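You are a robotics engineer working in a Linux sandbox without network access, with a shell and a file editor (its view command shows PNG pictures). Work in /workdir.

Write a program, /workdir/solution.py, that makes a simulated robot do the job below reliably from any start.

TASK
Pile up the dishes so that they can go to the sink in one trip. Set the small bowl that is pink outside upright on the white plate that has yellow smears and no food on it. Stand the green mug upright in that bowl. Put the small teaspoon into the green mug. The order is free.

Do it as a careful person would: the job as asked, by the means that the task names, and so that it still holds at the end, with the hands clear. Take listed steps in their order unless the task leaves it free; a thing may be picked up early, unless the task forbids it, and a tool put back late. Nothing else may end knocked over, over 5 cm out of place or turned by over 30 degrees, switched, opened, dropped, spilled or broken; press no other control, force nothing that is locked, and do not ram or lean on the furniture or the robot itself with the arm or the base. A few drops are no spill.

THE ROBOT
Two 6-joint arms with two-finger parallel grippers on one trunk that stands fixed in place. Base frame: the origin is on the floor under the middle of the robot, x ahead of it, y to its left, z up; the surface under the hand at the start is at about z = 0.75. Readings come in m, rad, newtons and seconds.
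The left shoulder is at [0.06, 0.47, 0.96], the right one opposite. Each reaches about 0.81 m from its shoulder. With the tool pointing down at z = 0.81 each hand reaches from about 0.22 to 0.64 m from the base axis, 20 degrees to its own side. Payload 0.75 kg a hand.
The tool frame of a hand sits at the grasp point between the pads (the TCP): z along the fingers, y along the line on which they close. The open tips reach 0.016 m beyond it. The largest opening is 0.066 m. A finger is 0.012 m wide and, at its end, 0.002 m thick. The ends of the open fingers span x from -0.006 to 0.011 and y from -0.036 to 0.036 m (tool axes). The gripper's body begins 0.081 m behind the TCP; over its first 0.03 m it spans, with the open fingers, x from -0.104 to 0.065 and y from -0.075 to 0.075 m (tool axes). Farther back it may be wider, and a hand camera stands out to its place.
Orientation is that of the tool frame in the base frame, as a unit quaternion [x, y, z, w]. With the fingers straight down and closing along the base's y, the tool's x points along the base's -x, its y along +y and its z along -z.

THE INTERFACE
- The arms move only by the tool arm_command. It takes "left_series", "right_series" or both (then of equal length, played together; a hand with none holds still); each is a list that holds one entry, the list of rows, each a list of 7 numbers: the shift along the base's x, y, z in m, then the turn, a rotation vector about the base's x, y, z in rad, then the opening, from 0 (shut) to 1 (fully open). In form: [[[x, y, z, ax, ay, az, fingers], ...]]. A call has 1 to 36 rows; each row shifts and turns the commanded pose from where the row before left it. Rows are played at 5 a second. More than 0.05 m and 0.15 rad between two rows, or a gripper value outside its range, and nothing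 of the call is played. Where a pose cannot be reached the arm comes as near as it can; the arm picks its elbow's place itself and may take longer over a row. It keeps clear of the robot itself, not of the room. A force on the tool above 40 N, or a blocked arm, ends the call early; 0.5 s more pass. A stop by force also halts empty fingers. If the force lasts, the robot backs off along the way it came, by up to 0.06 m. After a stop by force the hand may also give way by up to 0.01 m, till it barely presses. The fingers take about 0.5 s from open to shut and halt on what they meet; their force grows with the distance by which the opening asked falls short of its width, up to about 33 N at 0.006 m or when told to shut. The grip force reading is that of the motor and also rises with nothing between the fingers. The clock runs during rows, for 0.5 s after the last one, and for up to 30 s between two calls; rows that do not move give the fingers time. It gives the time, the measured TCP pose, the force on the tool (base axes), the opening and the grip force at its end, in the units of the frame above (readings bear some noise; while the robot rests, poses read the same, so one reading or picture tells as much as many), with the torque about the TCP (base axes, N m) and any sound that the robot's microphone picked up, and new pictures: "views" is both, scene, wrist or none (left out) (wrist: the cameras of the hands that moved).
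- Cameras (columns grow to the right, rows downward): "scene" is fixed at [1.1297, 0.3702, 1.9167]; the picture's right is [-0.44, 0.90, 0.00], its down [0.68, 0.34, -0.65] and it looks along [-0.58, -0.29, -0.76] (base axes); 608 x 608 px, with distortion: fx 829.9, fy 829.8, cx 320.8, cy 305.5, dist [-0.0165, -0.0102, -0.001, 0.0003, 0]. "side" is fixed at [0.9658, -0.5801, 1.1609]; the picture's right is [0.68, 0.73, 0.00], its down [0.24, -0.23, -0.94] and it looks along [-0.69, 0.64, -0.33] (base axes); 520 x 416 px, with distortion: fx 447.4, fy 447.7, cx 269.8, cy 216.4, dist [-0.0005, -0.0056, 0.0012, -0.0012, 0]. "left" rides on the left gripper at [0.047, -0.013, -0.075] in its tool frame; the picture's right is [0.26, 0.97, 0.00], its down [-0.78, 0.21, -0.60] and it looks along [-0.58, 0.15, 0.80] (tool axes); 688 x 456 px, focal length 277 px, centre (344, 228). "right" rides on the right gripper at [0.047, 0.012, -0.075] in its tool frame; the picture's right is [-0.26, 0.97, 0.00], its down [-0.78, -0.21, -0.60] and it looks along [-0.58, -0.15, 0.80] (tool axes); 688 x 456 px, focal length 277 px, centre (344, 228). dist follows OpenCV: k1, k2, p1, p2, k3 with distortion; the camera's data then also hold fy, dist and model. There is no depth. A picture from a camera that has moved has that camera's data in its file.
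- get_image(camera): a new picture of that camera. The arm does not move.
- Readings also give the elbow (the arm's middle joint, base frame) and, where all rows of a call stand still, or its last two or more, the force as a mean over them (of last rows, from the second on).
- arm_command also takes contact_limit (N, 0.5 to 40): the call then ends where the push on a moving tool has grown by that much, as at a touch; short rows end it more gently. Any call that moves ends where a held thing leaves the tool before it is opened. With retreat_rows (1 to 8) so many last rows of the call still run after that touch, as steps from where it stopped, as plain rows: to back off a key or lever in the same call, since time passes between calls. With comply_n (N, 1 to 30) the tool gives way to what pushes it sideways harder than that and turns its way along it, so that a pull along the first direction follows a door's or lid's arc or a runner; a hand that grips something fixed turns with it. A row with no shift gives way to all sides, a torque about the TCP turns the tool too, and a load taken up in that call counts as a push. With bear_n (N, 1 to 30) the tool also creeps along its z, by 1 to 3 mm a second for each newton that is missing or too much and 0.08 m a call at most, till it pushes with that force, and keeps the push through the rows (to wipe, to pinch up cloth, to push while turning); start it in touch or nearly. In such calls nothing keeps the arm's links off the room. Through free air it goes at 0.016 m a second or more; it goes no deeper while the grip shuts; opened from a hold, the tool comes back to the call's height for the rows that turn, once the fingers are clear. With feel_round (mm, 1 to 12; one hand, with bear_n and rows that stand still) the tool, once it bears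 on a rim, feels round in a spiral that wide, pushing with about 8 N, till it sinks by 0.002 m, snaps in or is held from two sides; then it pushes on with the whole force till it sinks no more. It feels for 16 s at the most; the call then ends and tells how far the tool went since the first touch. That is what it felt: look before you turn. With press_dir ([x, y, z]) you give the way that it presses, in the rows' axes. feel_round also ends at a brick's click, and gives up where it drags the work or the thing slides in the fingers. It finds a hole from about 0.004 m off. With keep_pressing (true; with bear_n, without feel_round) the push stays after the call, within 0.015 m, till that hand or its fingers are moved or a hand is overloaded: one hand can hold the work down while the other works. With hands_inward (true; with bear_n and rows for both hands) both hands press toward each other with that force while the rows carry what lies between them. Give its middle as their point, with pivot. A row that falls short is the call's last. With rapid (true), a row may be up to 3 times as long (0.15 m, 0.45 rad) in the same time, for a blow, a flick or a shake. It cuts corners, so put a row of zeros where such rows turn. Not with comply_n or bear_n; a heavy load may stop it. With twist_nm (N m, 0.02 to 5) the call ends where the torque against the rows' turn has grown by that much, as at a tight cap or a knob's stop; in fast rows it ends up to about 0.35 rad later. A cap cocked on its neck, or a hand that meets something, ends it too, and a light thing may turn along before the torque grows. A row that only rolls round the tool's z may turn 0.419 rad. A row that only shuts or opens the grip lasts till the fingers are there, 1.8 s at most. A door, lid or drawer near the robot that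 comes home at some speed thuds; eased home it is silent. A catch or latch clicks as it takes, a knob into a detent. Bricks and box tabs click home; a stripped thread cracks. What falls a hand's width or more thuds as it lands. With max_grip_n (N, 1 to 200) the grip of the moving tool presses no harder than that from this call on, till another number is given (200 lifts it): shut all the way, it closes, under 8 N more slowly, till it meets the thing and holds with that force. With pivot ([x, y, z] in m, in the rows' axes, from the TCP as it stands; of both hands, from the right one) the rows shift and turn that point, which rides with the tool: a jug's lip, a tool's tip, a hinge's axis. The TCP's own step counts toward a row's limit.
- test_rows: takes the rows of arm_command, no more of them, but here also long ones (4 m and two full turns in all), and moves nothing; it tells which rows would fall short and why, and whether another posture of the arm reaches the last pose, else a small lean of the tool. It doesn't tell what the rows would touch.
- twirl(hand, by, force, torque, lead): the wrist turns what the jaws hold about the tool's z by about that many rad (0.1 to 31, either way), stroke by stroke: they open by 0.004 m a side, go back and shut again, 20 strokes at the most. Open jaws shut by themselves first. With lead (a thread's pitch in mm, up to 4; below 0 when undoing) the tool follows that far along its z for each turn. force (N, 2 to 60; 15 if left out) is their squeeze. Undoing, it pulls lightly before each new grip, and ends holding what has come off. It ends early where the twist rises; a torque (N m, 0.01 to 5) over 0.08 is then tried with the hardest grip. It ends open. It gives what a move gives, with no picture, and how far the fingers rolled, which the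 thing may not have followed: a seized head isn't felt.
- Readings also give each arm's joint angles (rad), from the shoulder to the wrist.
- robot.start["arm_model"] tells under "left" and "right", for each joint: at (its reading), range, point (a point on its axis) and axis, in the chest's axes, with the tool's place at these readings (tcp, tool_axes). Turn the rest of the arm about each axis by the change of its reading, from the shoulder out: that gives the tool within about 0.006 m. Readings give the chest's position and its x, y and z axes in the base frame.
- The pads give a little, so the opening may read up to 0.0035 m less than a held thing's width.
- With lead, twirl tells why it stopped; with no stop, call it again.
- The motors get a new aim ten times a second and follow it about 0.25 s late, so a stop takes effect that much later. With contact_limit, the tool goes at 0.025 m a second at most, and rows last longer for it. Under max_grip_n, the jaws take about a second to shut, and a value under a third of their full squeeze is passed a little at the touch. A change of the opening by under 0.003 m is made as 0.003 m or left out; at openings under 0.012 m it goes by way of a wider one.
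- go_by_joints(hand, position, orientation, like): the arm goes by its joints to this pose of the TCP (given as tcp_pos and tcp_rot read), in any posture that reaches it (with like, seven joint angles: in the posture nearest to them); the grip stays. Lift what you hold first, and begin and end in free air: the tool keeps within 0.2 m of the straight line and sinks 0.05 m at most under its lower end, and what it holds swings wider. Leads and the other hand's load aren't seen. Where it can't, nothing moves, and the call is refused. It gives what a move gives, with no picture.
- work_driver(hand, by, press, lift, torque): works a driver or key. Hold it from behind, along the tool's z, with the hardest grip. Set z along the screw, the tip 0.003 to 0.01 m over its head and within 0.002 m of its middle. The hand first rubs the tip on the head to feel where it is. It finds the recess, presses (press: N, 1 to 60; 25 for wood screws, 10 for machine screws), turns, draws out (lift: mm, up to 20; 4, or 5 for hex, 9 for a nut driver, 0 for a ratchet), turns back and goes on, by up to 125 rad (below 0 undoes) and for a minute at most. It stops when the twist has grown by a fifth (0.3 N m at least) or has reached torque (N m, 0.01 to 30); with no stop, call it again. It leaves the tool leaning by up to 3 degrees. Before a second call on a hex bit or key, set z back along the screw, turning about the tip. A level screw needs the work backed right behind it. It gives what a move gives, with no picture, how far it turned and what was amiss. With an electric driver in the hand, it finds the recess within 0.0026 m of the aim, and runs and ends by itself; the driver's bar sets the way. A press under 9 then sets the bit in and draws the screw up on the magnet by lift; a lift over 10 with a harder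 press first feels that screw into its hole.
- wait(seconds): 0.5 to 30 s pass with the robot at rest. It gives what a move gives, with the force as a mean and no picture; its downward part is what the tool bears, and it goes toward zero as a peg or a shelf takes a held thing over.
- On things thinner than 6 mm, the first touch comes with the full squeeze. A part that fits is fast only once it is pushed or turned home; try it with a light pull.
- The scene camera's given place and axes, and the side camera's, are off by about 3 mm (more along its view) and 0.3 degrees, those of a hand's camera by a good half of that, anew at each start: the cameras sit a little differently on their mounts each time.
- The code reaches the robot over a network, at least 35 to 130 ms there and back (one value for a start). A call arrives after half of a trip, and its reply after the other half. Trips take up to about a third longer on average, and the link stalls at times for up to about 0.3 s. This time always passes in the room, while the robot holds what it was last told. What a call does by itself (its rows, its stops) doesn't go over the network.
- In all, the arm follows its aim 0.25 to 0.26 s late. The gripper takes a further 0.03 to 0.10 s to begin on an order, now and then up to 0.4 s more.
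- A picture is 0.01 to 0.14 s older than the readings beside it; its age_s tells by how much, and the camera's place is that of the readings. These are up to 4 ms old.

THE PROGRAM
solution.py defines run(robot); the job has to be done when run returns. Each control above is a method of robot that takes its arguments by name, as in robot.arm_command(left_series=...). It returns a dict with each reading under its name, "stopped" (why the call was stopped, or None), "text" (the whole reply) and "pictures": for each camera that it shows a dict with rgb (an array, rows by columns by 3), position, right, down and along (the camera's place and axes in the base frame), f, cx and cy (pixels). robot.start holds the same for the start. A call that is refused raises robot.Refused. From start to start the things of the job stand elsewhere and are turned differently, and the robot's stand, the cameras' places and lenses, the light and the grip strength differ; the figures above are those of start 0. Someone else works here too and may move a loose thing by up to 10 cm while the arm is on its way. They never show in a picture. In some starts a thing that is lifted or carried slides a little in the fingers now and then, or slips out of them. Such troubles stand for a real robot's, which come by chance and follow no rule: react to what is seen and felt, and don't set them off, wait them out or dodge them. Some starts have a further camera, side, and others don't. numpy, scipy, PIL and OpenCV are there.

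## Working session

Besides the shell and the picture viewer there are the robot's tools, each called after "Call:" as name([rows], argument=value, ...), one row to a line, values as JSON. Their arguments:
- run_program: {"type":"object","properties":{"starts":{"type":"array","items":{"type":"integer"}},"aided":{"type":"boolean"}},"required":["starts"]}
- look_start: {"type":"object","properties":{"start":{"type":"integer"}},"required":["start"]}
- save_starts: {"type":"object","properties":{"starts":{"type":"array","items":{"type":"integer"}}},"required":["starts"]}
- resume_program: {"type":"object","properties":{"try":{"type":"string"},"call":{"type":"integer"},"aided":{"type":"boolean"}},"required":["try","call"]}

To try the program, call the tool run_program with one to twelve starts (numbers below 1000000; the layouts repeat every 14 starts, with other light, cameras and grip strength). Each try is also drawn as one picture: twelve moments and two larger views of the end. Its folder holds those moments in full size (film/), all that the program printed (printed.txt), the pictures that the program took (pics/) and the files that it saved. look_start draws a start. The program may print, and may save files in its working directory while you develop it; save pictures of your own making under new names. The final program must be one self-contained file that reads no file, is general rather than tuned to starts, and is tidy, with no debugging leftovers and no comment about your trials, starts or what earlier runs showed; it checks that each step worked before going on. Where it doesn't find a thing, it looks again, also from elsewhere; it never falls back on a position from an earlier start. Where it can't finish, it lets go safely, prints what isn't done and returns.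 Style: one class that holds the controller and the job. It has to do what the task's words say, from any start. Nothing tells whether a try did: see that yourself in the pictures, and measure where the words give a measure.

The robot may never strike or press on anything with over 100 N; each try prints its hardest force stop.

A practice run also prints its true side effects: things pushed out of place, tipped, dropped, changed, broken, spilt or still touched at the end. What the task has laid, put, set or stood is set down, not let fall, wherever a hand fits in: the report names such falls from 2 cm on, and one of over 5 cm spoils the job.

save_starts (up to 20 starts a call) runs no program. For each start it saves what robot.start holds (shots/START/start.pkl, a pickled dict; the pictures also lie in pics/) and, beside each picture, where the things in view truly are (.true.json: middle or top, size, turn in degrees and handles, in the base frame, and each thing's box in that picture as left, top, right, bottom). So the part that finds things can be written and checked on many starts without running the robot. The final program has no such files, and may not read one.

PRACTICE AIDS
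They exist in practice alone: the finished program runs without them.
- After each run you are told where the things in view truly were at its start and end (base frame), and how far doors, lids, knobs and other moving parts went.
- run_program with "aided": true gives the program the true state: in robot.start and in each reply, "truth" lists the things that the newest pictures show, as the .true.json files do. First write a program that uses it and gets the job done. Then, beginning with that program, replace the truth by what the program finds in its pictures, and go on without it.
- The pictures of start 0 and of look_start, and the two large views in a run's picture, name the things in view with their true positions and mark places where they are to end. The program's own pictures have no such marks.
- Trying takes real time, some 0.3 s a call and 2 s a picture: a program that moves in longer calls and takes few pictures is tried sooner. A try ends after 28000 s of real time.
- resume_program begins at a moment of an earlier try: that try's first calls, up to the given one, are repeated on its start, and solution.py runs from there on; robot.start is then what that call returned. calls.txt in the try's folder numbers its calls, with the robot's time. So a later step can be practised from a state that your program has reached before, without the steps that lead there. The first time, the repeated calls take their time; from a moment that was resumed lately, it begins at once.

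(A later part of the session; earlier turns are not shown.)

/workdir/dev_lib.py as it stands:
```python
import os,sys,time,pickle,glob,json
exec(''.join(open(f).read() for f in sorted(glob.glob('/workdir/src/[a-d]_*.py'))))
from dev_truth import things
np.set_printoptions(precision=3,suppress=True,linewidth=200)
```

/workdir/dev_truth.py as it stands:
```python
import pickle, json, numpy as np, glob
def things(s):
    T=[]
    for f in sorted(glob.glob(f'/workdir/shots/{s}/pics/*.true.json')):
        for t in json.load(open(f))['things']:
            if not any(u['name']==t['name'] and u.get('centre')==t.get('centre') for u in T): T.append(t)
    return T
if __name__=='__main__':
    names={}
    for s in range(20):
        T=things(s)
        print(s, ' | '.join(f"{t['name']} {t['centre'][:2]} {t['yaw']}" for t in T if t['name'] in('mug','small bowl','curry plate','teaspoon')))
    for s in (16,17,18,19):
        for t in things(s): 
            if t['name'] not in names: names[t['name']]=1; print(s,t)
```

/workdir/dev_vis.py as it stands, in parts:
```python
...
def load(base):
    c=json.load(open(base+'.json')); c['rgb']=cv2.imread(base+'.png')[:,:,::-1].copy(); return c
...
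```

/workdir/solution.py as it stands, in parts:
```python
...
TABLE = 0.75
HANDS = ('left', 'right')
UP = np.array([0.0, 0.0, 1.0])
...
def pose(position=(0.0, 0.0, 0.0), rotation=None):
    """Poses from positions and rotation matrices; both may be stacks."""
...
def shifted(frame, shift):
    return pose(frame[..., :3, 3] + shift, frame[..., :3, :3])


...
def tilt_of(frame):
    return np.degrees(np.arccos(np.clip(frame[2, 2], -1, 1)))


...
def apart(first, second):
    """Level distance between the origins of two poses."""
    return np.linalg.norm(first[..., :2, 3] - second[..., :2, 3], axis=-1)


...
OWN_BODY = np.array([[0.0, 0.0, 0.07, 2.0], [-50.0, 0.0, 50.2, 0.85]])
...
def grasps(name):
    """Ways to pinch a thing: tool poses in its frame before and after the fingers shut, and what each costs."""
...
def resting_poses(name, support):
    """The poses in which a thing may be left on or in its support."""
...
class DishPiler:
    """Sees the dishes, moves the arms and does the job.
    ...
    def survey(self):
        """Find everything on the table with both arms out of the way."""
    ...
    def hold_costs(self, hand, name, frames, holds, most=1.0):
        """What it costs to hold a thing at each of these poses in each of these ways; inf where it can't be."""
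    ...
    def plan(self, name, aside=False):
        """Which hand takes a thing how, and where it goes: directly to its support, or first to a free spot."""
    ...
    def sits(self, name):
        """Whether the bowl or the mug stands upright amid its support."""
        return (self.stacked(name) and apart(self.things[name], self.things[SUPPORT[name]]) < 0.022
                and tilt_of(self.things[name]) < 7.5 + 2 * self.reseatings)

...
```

```bash
cd /workdir && sed -n 1500,1600p solution.py; grep -n "def stacked" -A10 solution.py; ls runs/084_start389 runs/084_start389/pics | head -80; cut -c1-170 runs/084_start389/calls.txt | head -110
```

```text
                                               take=takes[usable[hold]], hold=holds[usable[hold]]))
        best = SimpleNamespace(cost=np.inf)
        for option in sorted(options, key=lambda option: option.cost):
            if option.cost >= best.cost:
                break
            if not hangs(name, option.goal):
                gripped = self.things[name] @ option.take @ np.linalg.inv(option.hold)
                if (path := self.route(option.hand, name, option.hold, gripped, option.goal)) is None:
                    continue
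                option.cost += 10 * (stretch(path).max() ** 2 - stretch(path[[0, -1]]).max() ** 2)
            best = min(best, option, key=lambda option: option.cost)
        return best

    def free_spots(self, name):
        """Poses on the table amid the dishes at which a thing can be left for another grasp, and what each costs."""
        frame, obstacles = self.things[name], self.obstacles(name)
        spots = on_level(((0.32, 0.6), (-0.3, 0.26)), 0.05)
        room = clearance(spots[:, None, :3, 3] - UP, obstacles)
        spots = spots[room >= min(0.095, room.max())]
        turns = circle(12 if name == 'spoon' or toppled(name, frame) else 4)
        spots = (spots[:, None] @ pose(rotation=about('z', turns))).reshape(-1, 4, 4)
        ways = np.linspace(frame[:3, 3], spots[:, :3, 3], 12, axis=1)
        over_others = np.clip(1 - clearance(ways - UP, obstacles) / 0.05, 0, 2)
        return spots, 3.0 * apart(spots, frame) + over_others + 0.1 * marks_under(self.backdrop, name, frame, spots)

    def onward_costs(self, name, spots, goals):
        """What it would cost to bring a thing from each of these spots to its support."""
        takes, holds, risks = grasps(name)
        costs = np.full(len(spots), np.inf)
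        for hand in HANDS:
            last = self.hold_costs(hand, name, goals, holds)[0].min(0) + risks
            usable = np.argsort(last)[:max(40, 4000 // len(spots))]
            costs = np.minimum(costs, (self.hold_costs(hand, name, spots, takes[usable])[0] + last[usable]).min(1))
        return costs

    def cheapest_push(self, goals):
        """The hand and tool path with which the lying mug is best pushed round to where it is easier to take."""
        frame, others = self.things['mug'], self.obstacles('mug')
        tips, moves = pushes(frame)
        mugs = moves @ frame
        onward = np.minimum(self.onward_costs('mug', mugs[:, -1], goals), 14 + 4 * mugs[:, -1, 0, 2])
        onward += 30 * np.maximum(middle_of('mug', mugs[:, -1])[:, 0, 3] - 0.54, 0.0)
        swept = clearance(placed(mugs, underside('mug')) - UP, others)
        onward[swept.min(1) < np.minimum(swept[:, 0] - 0.002, 0.015)] = np.inf
        side, lean, spin = grid(circle(12), (0.1, 0.35, 0.6, 0.85), circle(4)).T
        turns = about('z', side) @ about('y', np.pi + lean) @ about('z', spin)
        tools = pose(tips[..., :3, 3], turns[:, None, None]) @ pose(-0.016 * UP)
        body = placed(tools, BODY)
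        room = np.min([clearance(body, np.r_[others, TABLE_TOP]), clearance(placed(tools, FINGERS), others) + 0.008,
                       clearance(placed(np.linalg.inv(moves), body), cylinders('mug', frame))], (0, -1))
        # The fingers must not lean over the mug, or they would press on it.
        clear = (room > 0.015) & ((tools[..., :2, 2] * unit(mugs[..., :2, 0])).sum(-1).min(-1) > -0.3)
        options = []
        for hand in HANDS:
            joints = self.solve(hand, np.concatenate([shifted(tools[:, :, :1], 0.075 * UP), tools], 2))
            strains = strain(joints).max(-1)
            usable = clear & (strains < 1) & (np.abs(np.diff(joints, axis=2)).max((-2, -1)) < 0.5)
            costs = np.where(usable, 1.5 * strains ** 2 + 5 * stretch(joints).max(-1) ** 2 + onward, np.inf)
            best = np.unravel_index(costs.argmin(), costs.shape)
            options.append(SimpleNamespace(way='push', cost=8.0 + costs[best], hand=hand, tools=tools[best]))
        return min(options, key=lambda option: option.cost)

    def cheapest_drag(self):
        """The hand, grasp and goal with which the standing mug is best drawn nearer by its handle."""
        frame, (takes, risks) = self.things['mug'], handle_grasps()
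        length, angle = grid((0.03, 0.05, 0.07), (-0.7, -0.35, 0.0, 0.35, 0.7)).T
        options = []
        for hand in HANDS:
            shifts = length[:, None] * (about('z', angle) @ unit((SHOULDER[hand] - frame[:3, 3]) * (1, 1, 0)))
            stages = [shifted(frame, share * shifts) for share in (0.0, 0.5, 1.0)]
            costs = np.max([self.hold_costs(hand, 'mug', stage, takes, HELD_STRAIN)[0] for stage in stages], 0)
            costs += risks + 100 * (length.max() - length * np.cos(angle))[:, None]
            costs[clearance(placed(stages[-1], underside('mug')) - UP, self.obstacles('mug')) < 0.005] = np.inf
            goal, take = np.unravel_index(costs.argmin(), costs.shape)
            options.append(SimpleNamespace(way='drag', cost=costs[goal, take], hand=hand, shift=shifts[goal],
                                           take=takes[take], hold=takes[take]))
        return min(options, key=lambda option: option.cost)

    def plan(self, name, aside=False):
        """Which hand takes a thing how, and where it goes: directly to its support, or first to a free spot."""
        goals = resting_poses(name, self.things[SUPPORT[name]])
        options = [self.cheapest('direct', name, goals, np.full(len(goals), np.inf if aside else 0.0))]
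        if options[0].cost > 4.0:
            spots, costs = self.free_spots(name)
            options.append(self.cheapest('relay', name, spots, 3.0 + costs + self.onward_costs(name, spots, goals)))
        if name == 'mug' and lies_flat(self.things[name]):
            options.append(self.cheapest_push(goals))
        best = min(options, key=lambda option: option.cost)
        if best.cost == np.inf and name == 'mug' and not (self.stacked(name) or toppled(name, self.things[name])):
            best = self.cheapest_drag()
        if best.cost == np.inf:
            self.false_spoons += [self.spoon_found] * (name == 'spoon')
            raise RuntimeError(f'no hand can bring the {name} to the {SUPPORT[name]}')
        return best

    # ---- handling

    def approach(self, name, aside):
        """Bring open fingers just above a thing, following the thing if it has been moved."""
        for _ in range(4):
            plan, planned = self.plan(name, aside), self.things[name]
1178:    def stacked(self, name):
1179-        """Whether a thing is on or in its support at all."""
1180-        support = self.standing().get(SUPPORT.get(name))
1181-        if support is None or name not in self.things:
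1182-            return False
1183-        return apart(self.things[name], middle_of(SUPPORT[name], support)) < ON_TOP
1184-
1185-    def seated(self, name):
1186-        """Whether this is the mug and it stands in the bowl, where it can rock."""
1187-        return name == 'mug' and self.stacked(name) and not toppled(name, self.things[name])
1188-
runs/084_start389:
calls.txt
film
film.png
pics
printed.txt
solution.py

runs/084_start389/pics:
000_left.json
000_left.png
000_right.json
000_right.png
000_scene.json
000_scene.png
000_side.json
000_side.png
004_left.json
004_left.png
005_right.json
005_right.png
006_scene.json
006_scene.png
009_scene.json
009_scene.png
010_left.json
010_left.png
012_scene.json
012_scene.png
013_left.json
013_left.png
016_scene.json
016_scene.png
017_left.json
017_left.png
020_scene.json
020_scene.png
021_left.json
021_left.png
025_scene.json
025_scene.png
026_left.json
026_left.png
028_scene.json
028_scene.png
029_left.json
029_left.png
031_scene.json
031_scene.png
032_left.json
032_left.png
046_scene.json
046_scene.png
049_scene.json
049_scene.png
050_left.json
050_left.png
052_scene.json
052_scene.png
053_left.json
053_left.png
055_scene.json
055_scene.png
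056_left.json
056_left.png
058_scene.json
058_scene.png
059_left.json
059_left.png
061_scene.json
061_scene.png
062_left.json
062_left.png
067_scene.json
067_scene.png
068_left.json
068_left.png
072_scene.json
072_scene.png
073_left.json
1 3.8 s arm_command
2 7.9 s arm_command
3 8.0 s get_image
4 8.2 s get_image
5 8.3 s get_image
6 14.3 s arm_command
7 14.4 s get_image
8 14.5 s get_image
9 16.9 s arm_command
10 17.0 s get_image
11 17.3 s get_image
12 19.0 s arm_command
13 21.1 s arm_command
14 21.2 s get_image
15 21.3 s get_image
16 24.3 s arm_command
17 25.9 s arm_command
18 26.1 s get_image
19 26.2 s get_image
20 32.1 s arm_command
21 33.1 s arm_command
22 33.2 s get_image
23 33.4 s get_image
24 35.2 s arm_command
25 35.4 s get_image
26 35.5 s get_image
27 38.2 s arm_command
28 38.3 s get_image
29 38.4 s get_image
30 40.5 s arm_command
31 41.5 s arm_command
32 42.5 s arm_command
33 43.5 s arm_command
34 44.6 s arm_command
35 45.6 s arm_command
36 46.4 s arm_command
37 48.3 s arm_command
38 50.5 s arm_command
39 56.5 s arm_command
40 56.6 s get_image
41 62.5 s arm_command
42 62.7 s get_image
43 62.8 s get_image
44 64.8 s arm_command
45 65.0 s get_image
46 65.1 s get_image
47 67.7 s arm_command
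48 67.8 s get_image
49 68.0 s get_image
50 70.5 s arm_command
51 70.7 s get_image
52 70.8 s get_image
53 73.0 s arm_command
54 73.1 s get_image
55 73.3 s get_image
56 75.0 s arm_command
57 77.2 s arm_command
58 78.2 s arm_command
59 78.4 s get_image
60 78.5 s get_image
61 81.2 s arm_command
62 86.2 s arm_command
63 86.3 s get_image
64 86.5 s get_image
65 94.0 s arm_command
66 100.7 s arm_command
67 100.8 s get_image
68 100.9 s get_image
69 104.4 s arm_command
70 104.5 s get_image
71 104.6 s get_image
72 107.7 s arm_command
73 108.7 s arm_command
74 109.9 s arm_command
75 110.1 s get_image
76 110.2 s get_image
77 112.2 s arm_command
78 113.3 s arm_command
79 114.3 s arm_command
80 115.3 s arm_command
81 116.4 s arm_command
82 117.2 s arm_command
83 118.8 s arm_command
84 121.0 s arm_command
85 127.2 s arm_command
86 127.4 s get_image
87 131.8 s arm_command
88 131.9 s get_image
89 132.1 s get_image
90 137.3 s arm_command
91 137.5 s get_image
92 137.6 s get_image
93 144.1 s arm_command
94 148.3 s arm_command
95 148.4 s get_image
96 148.6 s get_image
97 156.2 s arm_command
98 156.3 s get_image
99 156.4 s get_image
100 159.4 s arm_command
101 159.5 s get_image
102 159.7 s get_image
103 161.3 s arm_command
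104 163.5 s arm_command
105 164.8 s arm_command
106 166.0 s arm_command
107 167.2 s arm_command
108 167.3 s get_image
109 167.5 s get_image
110 169.9 s arm_command
```

```bash
cd /workdir; ls *.py; grep -n "def obstacles" -A22 solution.py; grep -n "def hold_costs" -A32 solution.py; grep -n "def cheapest(" -A22 solution.py; grep -n "def __init__" -A32 solution.py; grep -n "^ON_TOP" solution.py; grep -n "def survey" -A40 solution.py; grep -n "def standing" -A10 solution.py
```

```text
dev_b1.py
dev_c1.py
dev_cover.py
dev_dr1.py
dev_dr2.py
dev_e1.py
dev_end.py
dev_eq.py
dev_f1.py
dev_f2.py
dev_f3.py
dev_f4.py
dev_find.py
dev_g1.py
dev_g2.py
dev_g3.py
dev_g4.py
dev_g5.py
dev_g6.py
dev_g7.py
dev_h1.py
dev_h2.py
dev_h3.py
dev_h4.py
dev_h5.py
dev_h6.py
dev_j1.py
dev_j2.py
dev_j3.py
dev_j4.py
dev_j5.py
dev_j6.py
dev_j7.py
dev_j8.py
dev_k1.py
dev_k2.py
dev_k3.py
dev_k4.py
dev_k5.py
dev_k6.py
dev_k7.py
dev_k8.py
dev_kin.py
dev_lean.py
dev_lean10.py
dev_lean11.py
dev_lean12.py
dev_lean13.py
dev_lean14.py
dev_lean15.py
dev_lean2.py
dev_lean3.py
dev_lean4.py
dev_lean5.py
dev_lean6.py
dev_lean7.py
dev_lean8.py
dev_lean9.py
dev_lib.py
dev_log.py
dev_m1.py
dev_m10.py
dev_m2.py
dev_m3.py
dev_m4.py
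dev_m5.py
dev_m6.py
dev_m7.py
dev_m8.py
dev_m9.py
dev_n1.py
dev_n2.py
dev_n3.py
dev_p1.py
dev_p2.py
dev_p3.py
dev_p4.py
dev_p5.py
dev_p6.py
dev_p7.py
dev_plan.py
dev_plan2.py
dev_plan3.py
dev_plan4.py
dev_plan5.py
dev_plan6.py
dev_q1.py
dev_r1.py
dev_r2.py
dev_s1.py
dev_s2.py
dev_s3.py
dev_s4.py
dev_s5.py
dev_s6.py
dev_s7.py
dev_s8.py
dev_s9.py
dev_scores.py
dev_sheet.py
dev_show.py
dev_sl1.py
dev_sl2.py
dev_sl3.py
dev_sw.py
dev_sw2.py
dev_sw3.py
dev_sw4.py
dev_sw5.py
dev_sw6.py
dev_t1.py
dev_t2.py
dev_truth.py
dev_u1.py
dev_u2.py
dev_u3.py
dev_v1.py
dev_v2.py
dev_v3.py
dev_v4.py
dev_v5.py
dev_v6.py
dev_v7.py
dev_view.py
dev_vis.py
dev_w.py
dev_w1.py
dev_w2.py
dev_w3.py
dev_x1.py
dev_x2.py
dev_y1.py
dev_y2.py
dev_y3.py
dev_y4.py
dev_z1.py
dev_z2.py
dev_z3.py
edit.py
mkexp.py
solution.py
1421:    def obstacles(self, *leave_out):
1422-        """All that stands around as cylinders, without what is held or named."""
1423-        leave_out += (self.held.name,) if self.held else ()
1424-        return np.concatenate([self.clutter] + [cylinders(name, frame) for name, frame in self.things.items()
1425-                                                if name not in leave_out])
1426-
1427-    def turn_costs(self, name, frames):
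1428-        """What speaks against the way a thing is turned in its support. The spoon should lean away from
1429-        the mug's handle, so as not to rock the mug, and across the scene picture, so that a swing shows."""
1430-        costs = SIDE_ON_WEIGHT[name] * np.clip(1 - side_on(self.backdrop, frames) / 0.8, 0, 1) ** 2
1431-        if name == 'spoon':
1432-            costs += np.interp(unit(frames[:, :3, 0] * (1, 1, 0)) @ self.things['mug'][:3, 0], (0.15, 0.75), (1.5, 0.0))
1433-        return costs * (frames[:, 2, 3] > TABLE + 0.018)
1434-
1435-    def hold_costs(self, hand, name, frames, holds, most=1.0):
1436-        """What it costs to hold a thing at each of these poses in each of these ways; inf where it can't be."""
1437-        tools = frames[:, None] @ holds
1438-        hanging = hangs(name, frames)[:, None]
1439-        rise = 0.033 + HEADROOM[name] + 0.1 * hanging + 0.025 * (name == 'mug') * (frames[:, 2:3, 3] > TABLE + 0.015)
1440-        stages = np.stack([tools, standing_off(tools, way_out(name, frames)[:, None]),
1441-                           shifted(tools, rise[..., None] * UP)])
1442-        joints = self.solve(hand, stages)
1443-        strains = strain(joints).max(0)
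1435:    def hold_costs(self, hand, name, frames, holds, most=1.0):
1436-        """What it costs to hold a thing at each of these poses in each of these ways; inf where it can't be."""
1437-        tools = frames[:, None] @ holds
1438-        hanging = hangs(name, frames)[:, None]
1439-        rise = 0.033 + HEADROOM[name] + 0.1 * hanging + 0.025 * (name == 'mug') * (frames[:, 2:3, 3] > TABLE + 0.015)
1440-        stages = np.stack([tools, standing_off(tools, way_out(name, frames)[:, None]),
1441-                           shifted(tools, rise[..., None] * UP)])
1442-        joints = self.solve(hand, stages)
1443-        strains = strain(joints).max(0)
1444-        usable = (strains < most) & (np.ptp(joints, axis=0).max(-1) < 1.0)
1445-        effort = 1.5 * strains ** 2 + 5 * stretch(joints).max(0) ** 2 + self.turn_costs(name, frames)[:, None]
1446-        if name == 'spoon':
1447-            usable &= ~hanging | (placed(holds, 0.016 * UP[None])[:, 0, 0] < -0.008)
1448-        else:
1449-            on_table = ((frames[:, 2, 3] < TABLE + 0.003) | lies_flat(frames))[:, None]
1450-            elbows = joints[..., 2] * most
1451-            usable &= (elbows[0] > LIFTING_ELBOW) & (elbows.min(0) > STEERING_ELBOW) | on_table
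1452-            usable &= placed(tools, FINGERS[:4])[..., 2].min(-1) > TABLE + 0.018
1453-            effort += 1.5 * stretch(self.solve(hand, steepened(stages[2], holds))) ** 2 * ~on_table
1454-        costs = np.full(usable.shape, np.inf)
1455-        tools = tools[usable]
1456-        fingers = self.obstacles(name, 'plate') if name == 'bowl' else self.obstacles(name)
1457-        room = np.minimum(clearance(placed(tools, BODY), np.r_[self.obstacles(name), TABLE_TOP]),
1458-                          clearance(placed(tools, FINGERS), fingers) + (0.025 if hanging.any() else 0.008))
1459-        risk = 3 * np.clip((0.04 - room) / 0.028, 0, 1) ** 2 + 1.5 * unseen(self.backdrop, placed(tools, BODY)).max(-1)
1460-        costs[usable] = np.where(room > 0.012, effort[usable] + risk, np.inf)
1461-        return costs, joints[0]
1462-
1463-    def route(self, hand, name, hold, start, goal):
1464-        """The joint path on which a thing is righted and carried to above its goal, or None.
1465-        It stays low wherever it need not pass over another thing."""
1466-        swing = turn_between(start, goal)[2]
1467-        share = np.linspace(0, 1, 30)
1488:    def cheapest(self, way, name, goals, onward):
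1489-        """The cheapest hand, grasp and goal with which a thing can be carried; `onward` is each goal's own cost."""
1490-        takes, holds, risks = grasps(name)
1491-        options = []
1492-        for hand in HANDS:
1493-            first, start = self.hold_costs(hand, name, self.things[name][None], takes)
1494-            first = first[0] + risks * (1.0 if way == 'direct' else 0.5) + self.repeats(hand, self.things[name] @ takes)
1495-            usable = np.argsort(first)[:min(np.isfinite(first).sum(), 40000 // len(goals))]
1496-            second, end = self.hold_costs(hand, name, goals, holds[usable])
1497-            total = first[usable] + second + onward[:, None] + 0.08 * np.square(end - start[:, usable])[..., 3:].sum(-1)
1498-            for goal, hold in zip(*np.unravel_index(np.argsort(total, axis=None)[:60], total.shape)):
1499-                options.append(SimpleNamespace(way=way, cost=total[goal, hold], hand=hand, goal=goals[goal],
1500-                                               take=takes[usable[hold]], hold=holds[usable[hold]]))
1501-        best = SimpleNamespace(cost=np.inf)
1502-        for option in sorted(options, key=lambda option: option.cost):
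1503-            if option.cost >= best.cost:
1504-                break
1505-            if not hangs(name, option.goal):
1506-                gripped = self.things[name] @ option.take @ np.linalg.inv(option.hold)
1507-                if (path := self.route(option.hand, name, option.hold, gripped, option.goal)) is None:
1508-                    continue
1509-                option.cost += 10 * (stretch(path).max() ** 2 - stretch(path[[0, -1]]).max() ** 2)
1510-            best = min(best, option, key=lambda option: option.cost)
1006:    def __init__(self, robot):
1007-        self.robot = robot
1008-        self.joints, self.gap = {}, {}
1009-        self.take_readings(robot.start)
1010-        self.sliding = {hand: np.zeros(6) for hand in HANDS}
1011-        self.beyond = {hand: lead(self.joints[hand], self.sliding[hand]) for hand in HANDS}
1012-        self.opening = {hand: 1.0 for hand in HANDS}
1013-        # Where each tool truly is beside its reading, how sure that is, and in which posture it was found.
1014-        self.error = {hand: np.r_[-0.006 * UP, 0.0, 0.0, 0.0] for hand in HANDS}
1015-        self.doubt = {hand: np.diag(np.square([0.008] * 3 + [0.04] * 3)) for hand in HANDS}
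1016-        self.checked_at = dict(self.joints)
1017-        self.checks = {hand: [(self.joints[hand], self.error[hand], self.doubt[hand])] for hand in HANDS}
1018-        self.casts = {}
1019-        self.things = {}
1020-        self.backdrop, self.bare_table, self.clutter, self.jugs = None, None, OWN_BODY, None
1021-        self.handle_votes = np.zeros((2, 72))
1022-        self.held, self.tried, self.way_out = None, [], UP
1023-        self.spoon_put = False
1024-        self.spoon_found, self.false_spoons = None, []
1025-        self.vain_searches, self.reseatings = 0, 0
1026-
1027-    # ---- motion
1028-
1029-    def take_readings(self, reply):
1030-        """Note the six joints that move, in the axes of `forward`, and the fingers' gap."""
1031-        for hand, side in zip(HANDS, (-1, 1)):
1032-            angles = np.delete(reply[hand + '_joint angles'], 2)
1033-            self.joints[hand] = angles * (side, 1, 1, side, 1, side)
1034-            self.gap[hand] = reply[hand + '_finger_gap']
1035-
1036-    def tool(self, hand):
1037-        """Where the tool truly is."""
1038-        return nudged(forward(hand, self.joints[hand]), self.error[hand])
855:ON_TOP = 0.085
1293:    def survey(self):
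1294-        """Find everything on the table with both arms out of the way."""
1295-        for hand in HANDS:
1296-            self.park(hand)
1297-        if self.jugs is None:
1298-            # The scene picture may end short of the tall things that stand right before the arms.
1299-            self.jugs = np.concatenate([find_jugs(self.snap(hand)) for hand in HANDS])
1300-        view = self.snap('scene')
1301-        for name in ('mug', 'bowl', 'plate'):
1302-            known = self.things.get(name)
1303-            if known is not None and self.relocate(view, name, around(known, 0.04), 0.15):
1304-                continue
1305-            if not self.relocate(view, name, WORK_AREA, 0.2):
1306-                self.things.pop(name, None)
1307-        for name in reversed(self.standing()):
1308-            self.rest_on_support(view, name)
1309-        for name in ('mug', 'bowl'):
1310-            self.note_toppled(view, name)
1311-        if 'mug' in self.things:
1312-            self.note_handle(view)
1313-
1314-        clutter, self.bare_table = find_clutter(behind(view, self.standing(), 4))
1315-        self.backdrop, self.clutter = view, np.r_[OWN_BODY, self.jugs, clutter]
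1316-        known = self.things.pop('spoon', None)
1317-        if not self.note_spoon(self.bare_table, SPOON_AREA) and known is not None and not self.spoon_put:
1318-            self.note_spoon(self.bare_table, around(known, 0.07), 0.2)
1319-
1320-    def track_moved(self, scene):
1321-        """Find anew the standing things that the scene picture does not show in their places."""
1322-        for name, frame in self.standing().items():
1323-            if self.seated(name) or toppled(name, frame) or shows(self.uncovered(scene, name), name, frame):
1324-                continue
1325-            if self.relocate(scene, name, around(frame, 0.13), 0.3):
1326-                self.rest_on_support(scene, name)
1327-
1328-    def slide_in_hand(self, tool, *views):
1329-        """How the held dish has shifted in the fingers of a tool at this pose, and the prior for that."""
1330-        held = self.held
1331-        sinking = np.r_[-tool[2, :3] * (1, 0, 1) * SLIDE[held.name], 0.0, 0.0, 0.0]
1332-        prior = np.diag(np.square([0.003, 0.002, 0.003, 0.08, 0.08, 0.05])) + np.outer(sinking, sinking)
1333-
970:def standing_off(tools, way):
971-    """Where the hand stands to look at what it is about to take or has let go."""
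972-    return shifted(raised(tools, 0.03, way), -0.04 * tools[..., :3, 2])
973-
974-
975-def pushes(frame):
976-    """Ways to swing the lying mug round by pushing one end toward the handle's side, to which it cannot roll.
977-    For each, the motion of the fingertips and of the mug, step by step."""
978-    end, angle = grid((-1.0, 1.0), (0.6, 1.1, 1.6)).T
979-    middle, along, across = middle_of('mug', frame)[:3, 3], end[:, None] * frame[:3, 2], unit(frame[:3, 0] * (1, 1, 0))
980-    pivots = pose(middle - 0.045 * along)[:, None]
--
1173:    def standing(self):
1174-        """The round things that are not in the hand, uppermost first."""
1175-        return {name: self.things[name] for name in ('mug', 'bowl', 'plate')
1176-                if name in self.things and not (self.held and self.held.name == name)}
1177-
1178-    def stacked(self, name):
1179-        """Whether a thing is on or in its support at all."""
1180-        support = self.standing().get(SUPPORT.get(name))
1181-        if support is None or name not in self.things:
1182-            return False
1183-        return apart(self.things[name], middle_of(SUPPORT[name], support)) < ON_TOP
```

```bash
cd /workdir && python -c "
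from PIL import Image
import glob
fs=sorted(glob.glob('runs/084_start389/pics/*_left.png'))
print([f.split('/')[-1][:3] for f in fs])
pick=[f for f in fs if f.split('/')[-1][:3] in ('021','026','029','032','068','073','078')]
allf=sorted(glob.glob('runs/084_start389/pics/*_left.png')+glob.glob('runs/084_start389/pics/*_right.png'))
pick+= [f for f in allf if 80<int(f.split('/')[-1][:3])<112][:5]
print(pick)
W=Image.new('RGB',(4*400,3*265))
for i,f in enumerate(pick[:12]): W.paste(Image.open(f).resize((400,265)),((i%4)*400,(i//4)*265))
W.save('viz/b.png')
"
```

```text
['000', '004', '010', '013', '017', '021', '026', '029', '032', '050', '053', '056', '059', '062', '068', '073', '079', '082', '087', '110', '113', '116', '123', '129', '133', '136']
['runs/084_start389/pics/021_left.png', 'runs/084_start389/pics/026_left.png', 'runs/084_start389/pics/029_left.png', 'runs/084_start389/pics/032_left.png', 'runs/084_start389/pics/068_left.png', 'runs/084_start389/pics/073_left.png', 'runs/084_start389/pics/082_left.png', 'runs/084_start389/pics/087_left.png', 'runs/084_start389/pics/102_right.png', 'runs/084_start389/pics/105_right.png', 'runs/084_start389/pics/110_left.png']
```

View /workdir/viz/b.png

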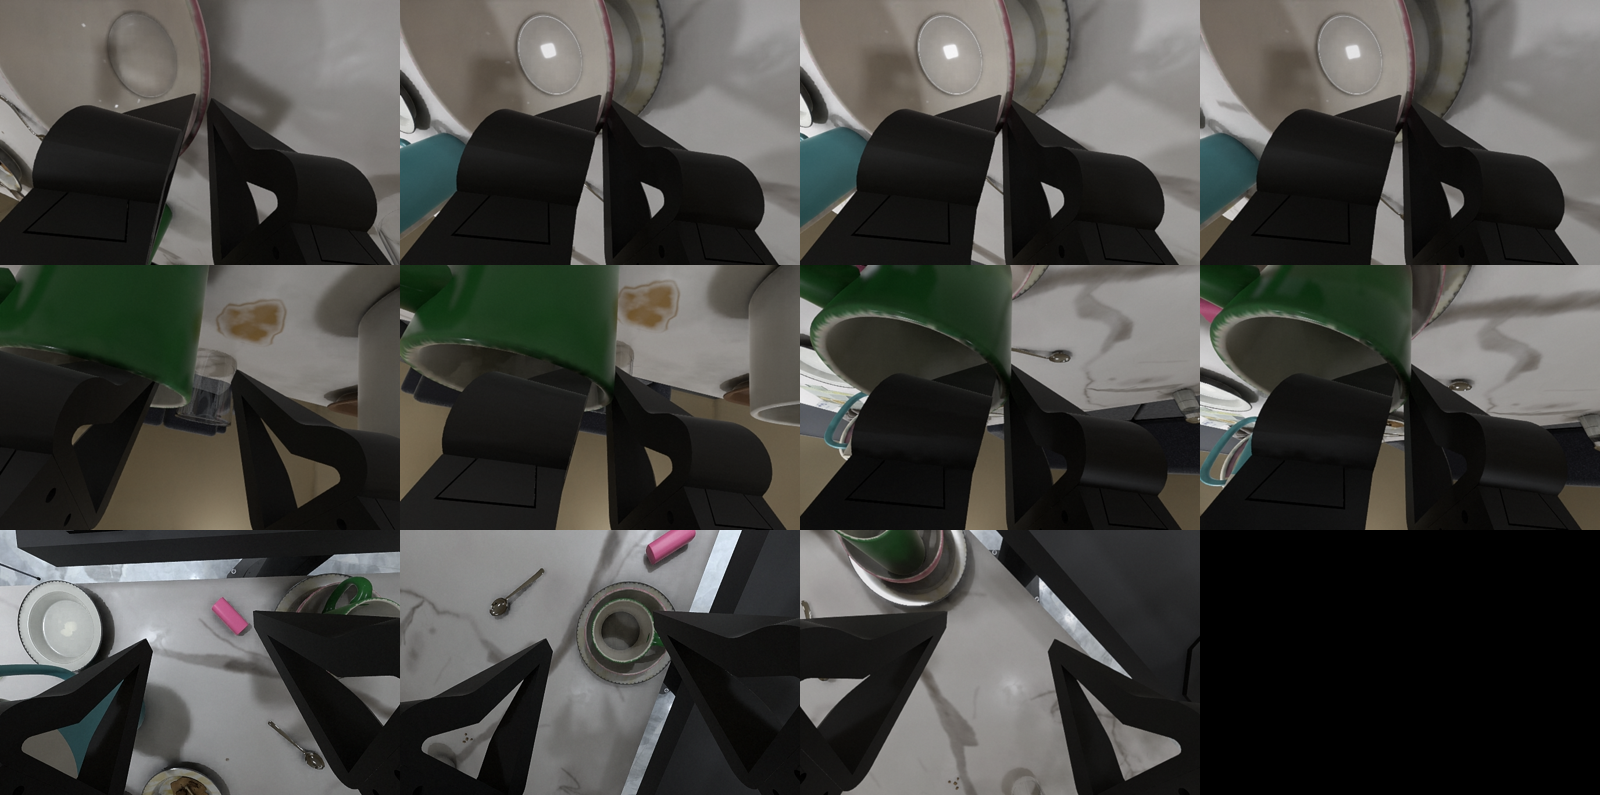

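```bash
cd /workdir; cat dev_dr2.py | head -40; grep -n "def snap" -A14 solution.py; grep -n "def load" -A16 dev_lib.py; ls runs/084_start389/pics | grep scene.png | tr '\n' ' '; grep -n "def relocate" -A28 solution.py;  grep -n "def rest_on_support" -A28 solution.py
```

```text
from dev_view import *
R=Run('079_start260'); s=[x for x in R.looks if x[0]=='survey'][1]
j=R.job(s[4]); j.backdrop=make_view(R.pics(s)['scene'])
for dist in (0.72,0.73,0.74,0.75,0.76,0.77,0.78,0.79,0.80,0.81):
    row=[]
    for dy in (0,30,60,90,-90,180):
        w=heading(np.radians(32)); p=SHOULDER['right']+dist*w; p[2]=TABLE
        j.things['mug']=pose(p,about('z',np.radians(32+180+dy))); t=time.time()
        try:
            q=j.plan('mug'); row.append('%s %.0f t%.0f e%.2f'%(q.way,q.cost,180-tilt_of(q.take),j.solve(q.hand,j.things['mug']@q.take)[2]))
        except RuntimeError: row.append('-')
    print(dist,row)
1164:    def snap(self, camera):
1165-        picture = self.robot.get_image(camera=camera)['pictures'][camera]
1166-        view = make_view(picture, self.casts.get(camera), camera in HANDS)
1167-        self.casts[camera] = view.cast
1168-        if camera in HANDS:
1169-            view.mount = np.linalg.inv(forward(camera, self.joints[camera])) @ view.camera
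1170-            view.camera = self.tool(camera) @ view.mount
1171-        return view
1172-
1173-    def standing(self):
1174-        """The round things that are not in the hand, uppermost first."""
1175-        return {name: self.things[name] for name in ('mug', 'bowl', 'plate')
1176-                if name in self.things and not (self.held and self.held.name == name)}
1177-
1178-    def stacked(self, name):
000_scene.png 006_scene.png 009_scene.png 012_scene.png 016_scene.png 020_scene.png 025_scene.png 028_scene.png 031_scene.png 046_scene.png 049_scene.png 052_scene.png 055_scene.png 058_scene.png 061_scene.png 067_scene.png 072_scene.png 078_scene.png 081_scene.png 086_scene.png 099_scene.png 101_scene.png 104_scene.png 109_scene.png 112_scene.png 115_scene.png 122_scene.png 128_scene.png 132_scene.png 135_scene.png 146_scene.png 147_scene.png 148_scene.png 149_scene.png 150_scene.png 151_scene.png 152_scene.png 153_scene.png 154_scene.png 155_scene.png 1208:    def relocate(self, view, name, area, least):
1209-        """Search an area for a round thing and note its place; False if it does not show there."""
1210-        view = self.uncovered(view, name)
1211-        found = [frame for frame, score in find_round(view, name, area) if score > least]
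1212-        if name == 'plate':
1213-            # The bowl hides the smears once it is on the plate.
1214-            bowl = self.standing().get('bowl')
1215-            found = [frame for frame in found
1216-                     if bowl is not None and apart(frame, bowl) < ON_TOP or smeared(view, frame)]
1217-        if not found:
1218-            return False
1219-        known = self.things.get(name, found[0])
1220-        self.things[name] = found[0] @ pose(rotation=about('z', yaw_of(known) - yaw_of(found[0])))
1221-        if name == 'mug' and apart(known, found[0]) > (0.08 if self.stacked(name) else 0.01):
1222-            self.handle_votes[:] = 0.0
1223-        return True
1224-
1225-    def seated_mug(self, *views):
1226-        """How the mug leans in the bowl, where it can only rock about its middle,
1227-        and whether the views clearly favour that over the pose noted so far."""
1228-        noted = self.things['mug']
1229-        seat = pose(self.things['bowl'][:3, 3] + ROUND['bowl'].floor * UP, about('z', yaw_of(noted))) @ MUG_SEAT
1230-        views = [self.uncovered(view, 'mug') for view in views]
1231-        # Leaning away from its handle, the mug sinks and its foot slides toward the bowl's middle.
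1232-        ways = np.array([np.r_[0.017 * seat[:3, 0] - 0.025 * UP, -seat[:3, 1]], np.r_[0.0, 0.0, 0.0, seat[:3, 0]]])
1233-        prior = np.diag(np.square([0.002, 0.002, 0.001, 1e-5, 1e-5, 1e-5])) + 0.2 ** 2 * ways.T @ ways
1234-        found = rocked(views, 'mug', seat, prior)
1235-        scores = joint_evidence(views, 'mug', np.stack([found, noted]), 4)
1236-        return found, scores[0] > max(scores[1] + 0.1, 0.45)
1238:    def rest_on_support(self, view, name):
1239-        """Slide a thing along the line of sight to the height of what it stands on, and fit it there."""
1240-        if self.seated(name):
1241-            self.things[name] = self.seated_mug(view)[0]
1242-            return
1243-        frame, height = self.things[name], TABLE + ROUND['plate'].floor * self.stacked(name)
1244-        sight = view.camera[:3, 3] - frame[:3, 3]
1245-        frame = shifted(frame, sight * (height - frame[2, 3]) / sight[2])
1246-        self.things[name] = refined(self.uncovered(view, name), name, frame, self.freedom(name, 0.01))[0]
1247-
1248-    def note_toppled(self, view, name):
1249-        """Note a dish as leaning or lying if a view bears that out far better than its noted pose."""
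1250-        noted = merit(self.uncovered(view, name), name, self.things[name]) if name in self.things else 0.0
1251-        if noted > 0.85:
1252-            return
1253-        for frame, score in find_toppled(view if name == 'mug' else self.uncovered(view, name), name):
1254-            propped = clearance(placed(frame, underside(name)) - UP, self.obstacles(name, 'spoon')) < 0
1255-            if toppled(name, frame) and (lies_flat(frame) or propped) and score > max(noted + 0.3, 0.8):
1256-                self.things[name] = frame
1257-                self.handle_votes *= name != 'mug'
1258-                return
1259-
1260-    def refit_leaning(self, scene, wrist):
1261-        """Fit the dishes that may lean to both views. How high a toppled one lies shows only in the two together."""
1262-        for name, frame in self.standing().items():
1263-            if self.seated(name):
1264-                found, favoured = self.seated_mug(scene, wrist)
1265-                self.things[name] = found if favoured else frame
1266-            elif toppled(name, frame) and not lies_flat(frame):
```

```bash
cd /workdir && cat > dev_389.py <<'E'
import json, sys, time, numpy as np
from PIL import Image
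import solution as S
from solution import *
D='runs/084_start389/pics/'
def pic(n):
    d=json.load(open(D+n+'.json')); d={k:(np.array(v) if isinstance(v,list) else v) for k,v in d.items()}
    d['rgb']=np.array(Image.open(D+n+'.png').convert('RGB')); return d
class R:
    Refused=ValueError
    start={'left_joint angles':[0.887,0.19,0,1.349,0.002,1.613,0.885],'right_joint angles':[1.052,0.251,0,1.25,0,1.653,1.049],'left_finger_gap':.066,'right_finger_gap':.066}
    n='006_scene'
    def get_image(s,camera):
        return {'pictures':{camera:pic(s.n if camera=='scene' else {'left':'004_left','right':'005_right'}[camera])}}
r=R(); j=DishPiler(r); j.park=lambda h:None
j.jugs=np.zeros((0,OWN_BODY.shape[1]))
for n in ('006','049','101','146'):
    r.n=n+'_scene'
    if n=='049': j.things['bowl']=shifted(j.things['plate'],0.006*UP)
    if n=='101': j.things['mug']=shifted(j.things['bowl'],0.006*UP)
    if n=='146': j.things['mug']=pose(np.array([0.442,0.027,TABLE]))
    j.survey()
    print(n,{k:np.round(v[:3,3],3).tolist() for k,v in j.things.items()}, 'apart',apart(j.things['bowl'],j.things['plate']), tilt_of(j.things['bowl']), j.sits('bowl'))
for name in ('bowl',):
    takes,holds,risks=grasps(name)
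    goals=resting_poses(name,j.things['plate'])
    for h in HANDS:
        print(h,np.isfinite(j.hold_costs(h,name,j.things[name][None],takes)[0]).sum(), np.isfinite(j.hold_costs(h,name,goals,holds)[0]).sum())
    try: p=j.plan(name); print(p.way,p.cost,p.hand)
    except RuntimeError as e: print(e)
print(np.round(j.clutter[np.linalg.norm(j.clutter[:,:2]-j.things['plate'][:2,3],axis=1)<0.2],3))
E
timeout 100 python dev_389.py
```

```text
006 {'mug': [0.653, 0.109, 0.75], 'bowl': [0.421, 0.152, 0.75], 'plate': [0.3, -0.088, 0.75], 'spoon': [0.528, -0.109, 0.75]} apart 0.26916829765549166 0.0 False
Traceback (most recent call last):
  File "/workdir/dev_389.py", line 23, in <module>
    print(n,{k:np.round(v[:3,3],3).tolist() for k,v in j.things.items()}, 'apart',apart(j.things['bowl'],j.things['plate']), tilt_of(j.things['bowl']), j.sits('bowl'))
                                                                                        ~~~~~~~~^^^^^^^^
KeyError: 'bowl'
```

```bash
cd /workdir && sed -i "s/for n in ('006','049','101','146')/for n in ('006','046','099','101','146')/; s/if n=='049'/if n=='046'/; s/if n=='101'/if n=='099'/" dev_389.py && sed -i "s/, 'apart',apart(j.things\['bowl'\],j.things\['plate'\]), tilt_of(j.things\['bowl'\]), j.sits('bowl'))/, 'bowl' in j.things and (apart(j.things['bowl'],j.things['plate']), tilt_of(j.things['bowl']), j.sits('bowl')))/" dev_389.py && timeout 100 python dev_389.py; python -c "
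from PIL import Image
W=Image.new('RGB',(1500,1000))
for i,n in enumerate(('046','099','101','104','146')):
    W.paste(Image.open(f'runs/084_start389/pics/{n}_scene.png').resize((500,500)),((i%3)*500,(i//3)*500))
W.save('viz/b.png')"
```

```text
006 {'mug': [0.653, 0.109, 0.75], 'bowl': [0.421, 0.152, 0.75], 'plate': [0.3, -0.088, 0.75], 'spoon': [0.528, -0.109, 0.75]} (np.float64(0.26916829765549166), np.float64(0.0), np.False_)
046 {'mug': [0.653, 0.109, 0.75], 'bowl': [0.303, -0.095, 0.755], 'plate': [0.299, -0.089, 0.75], 'spoon': [0.528, -0.109, 0.75]} (np.float64(0.007030850889253277), np.float64(0.0), np.True_)
099 {'mug': [0.256, -0.093, 0.805], 'bowl': [0.304, -0.097, 0.755], 'plate': [0.299, -0.089, 0.75], 'spoon': [0.528, -0.109, 0.75]} (np.float64(0.00886797208769691), np.float64(0.0), np.True_)
101 {'mug': [0.31, -0.08, 0.775], 'bowl': [0.303, -0.095, 0.755], 'plate': [0.299, -0.089, 0.75], 'spoon': [0.528, -0.106, 0.75]} (np.float64(0.006993135695015476), np.float64(0.0), np.True_)
146 {'mug': [0.458, 0.033, 0.75], 'bowl': [0.307, -0.111, 0.755], 'plate': [0.3, -0.09, 0.75], 'spoon': [0.53, -0.105, 0.75]} (np.float64(0.022325922942965058), np.float64(0.0), np.False_)
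left 30 696
right 166 3432
direct 0.00017417483999496592 right
[]
```

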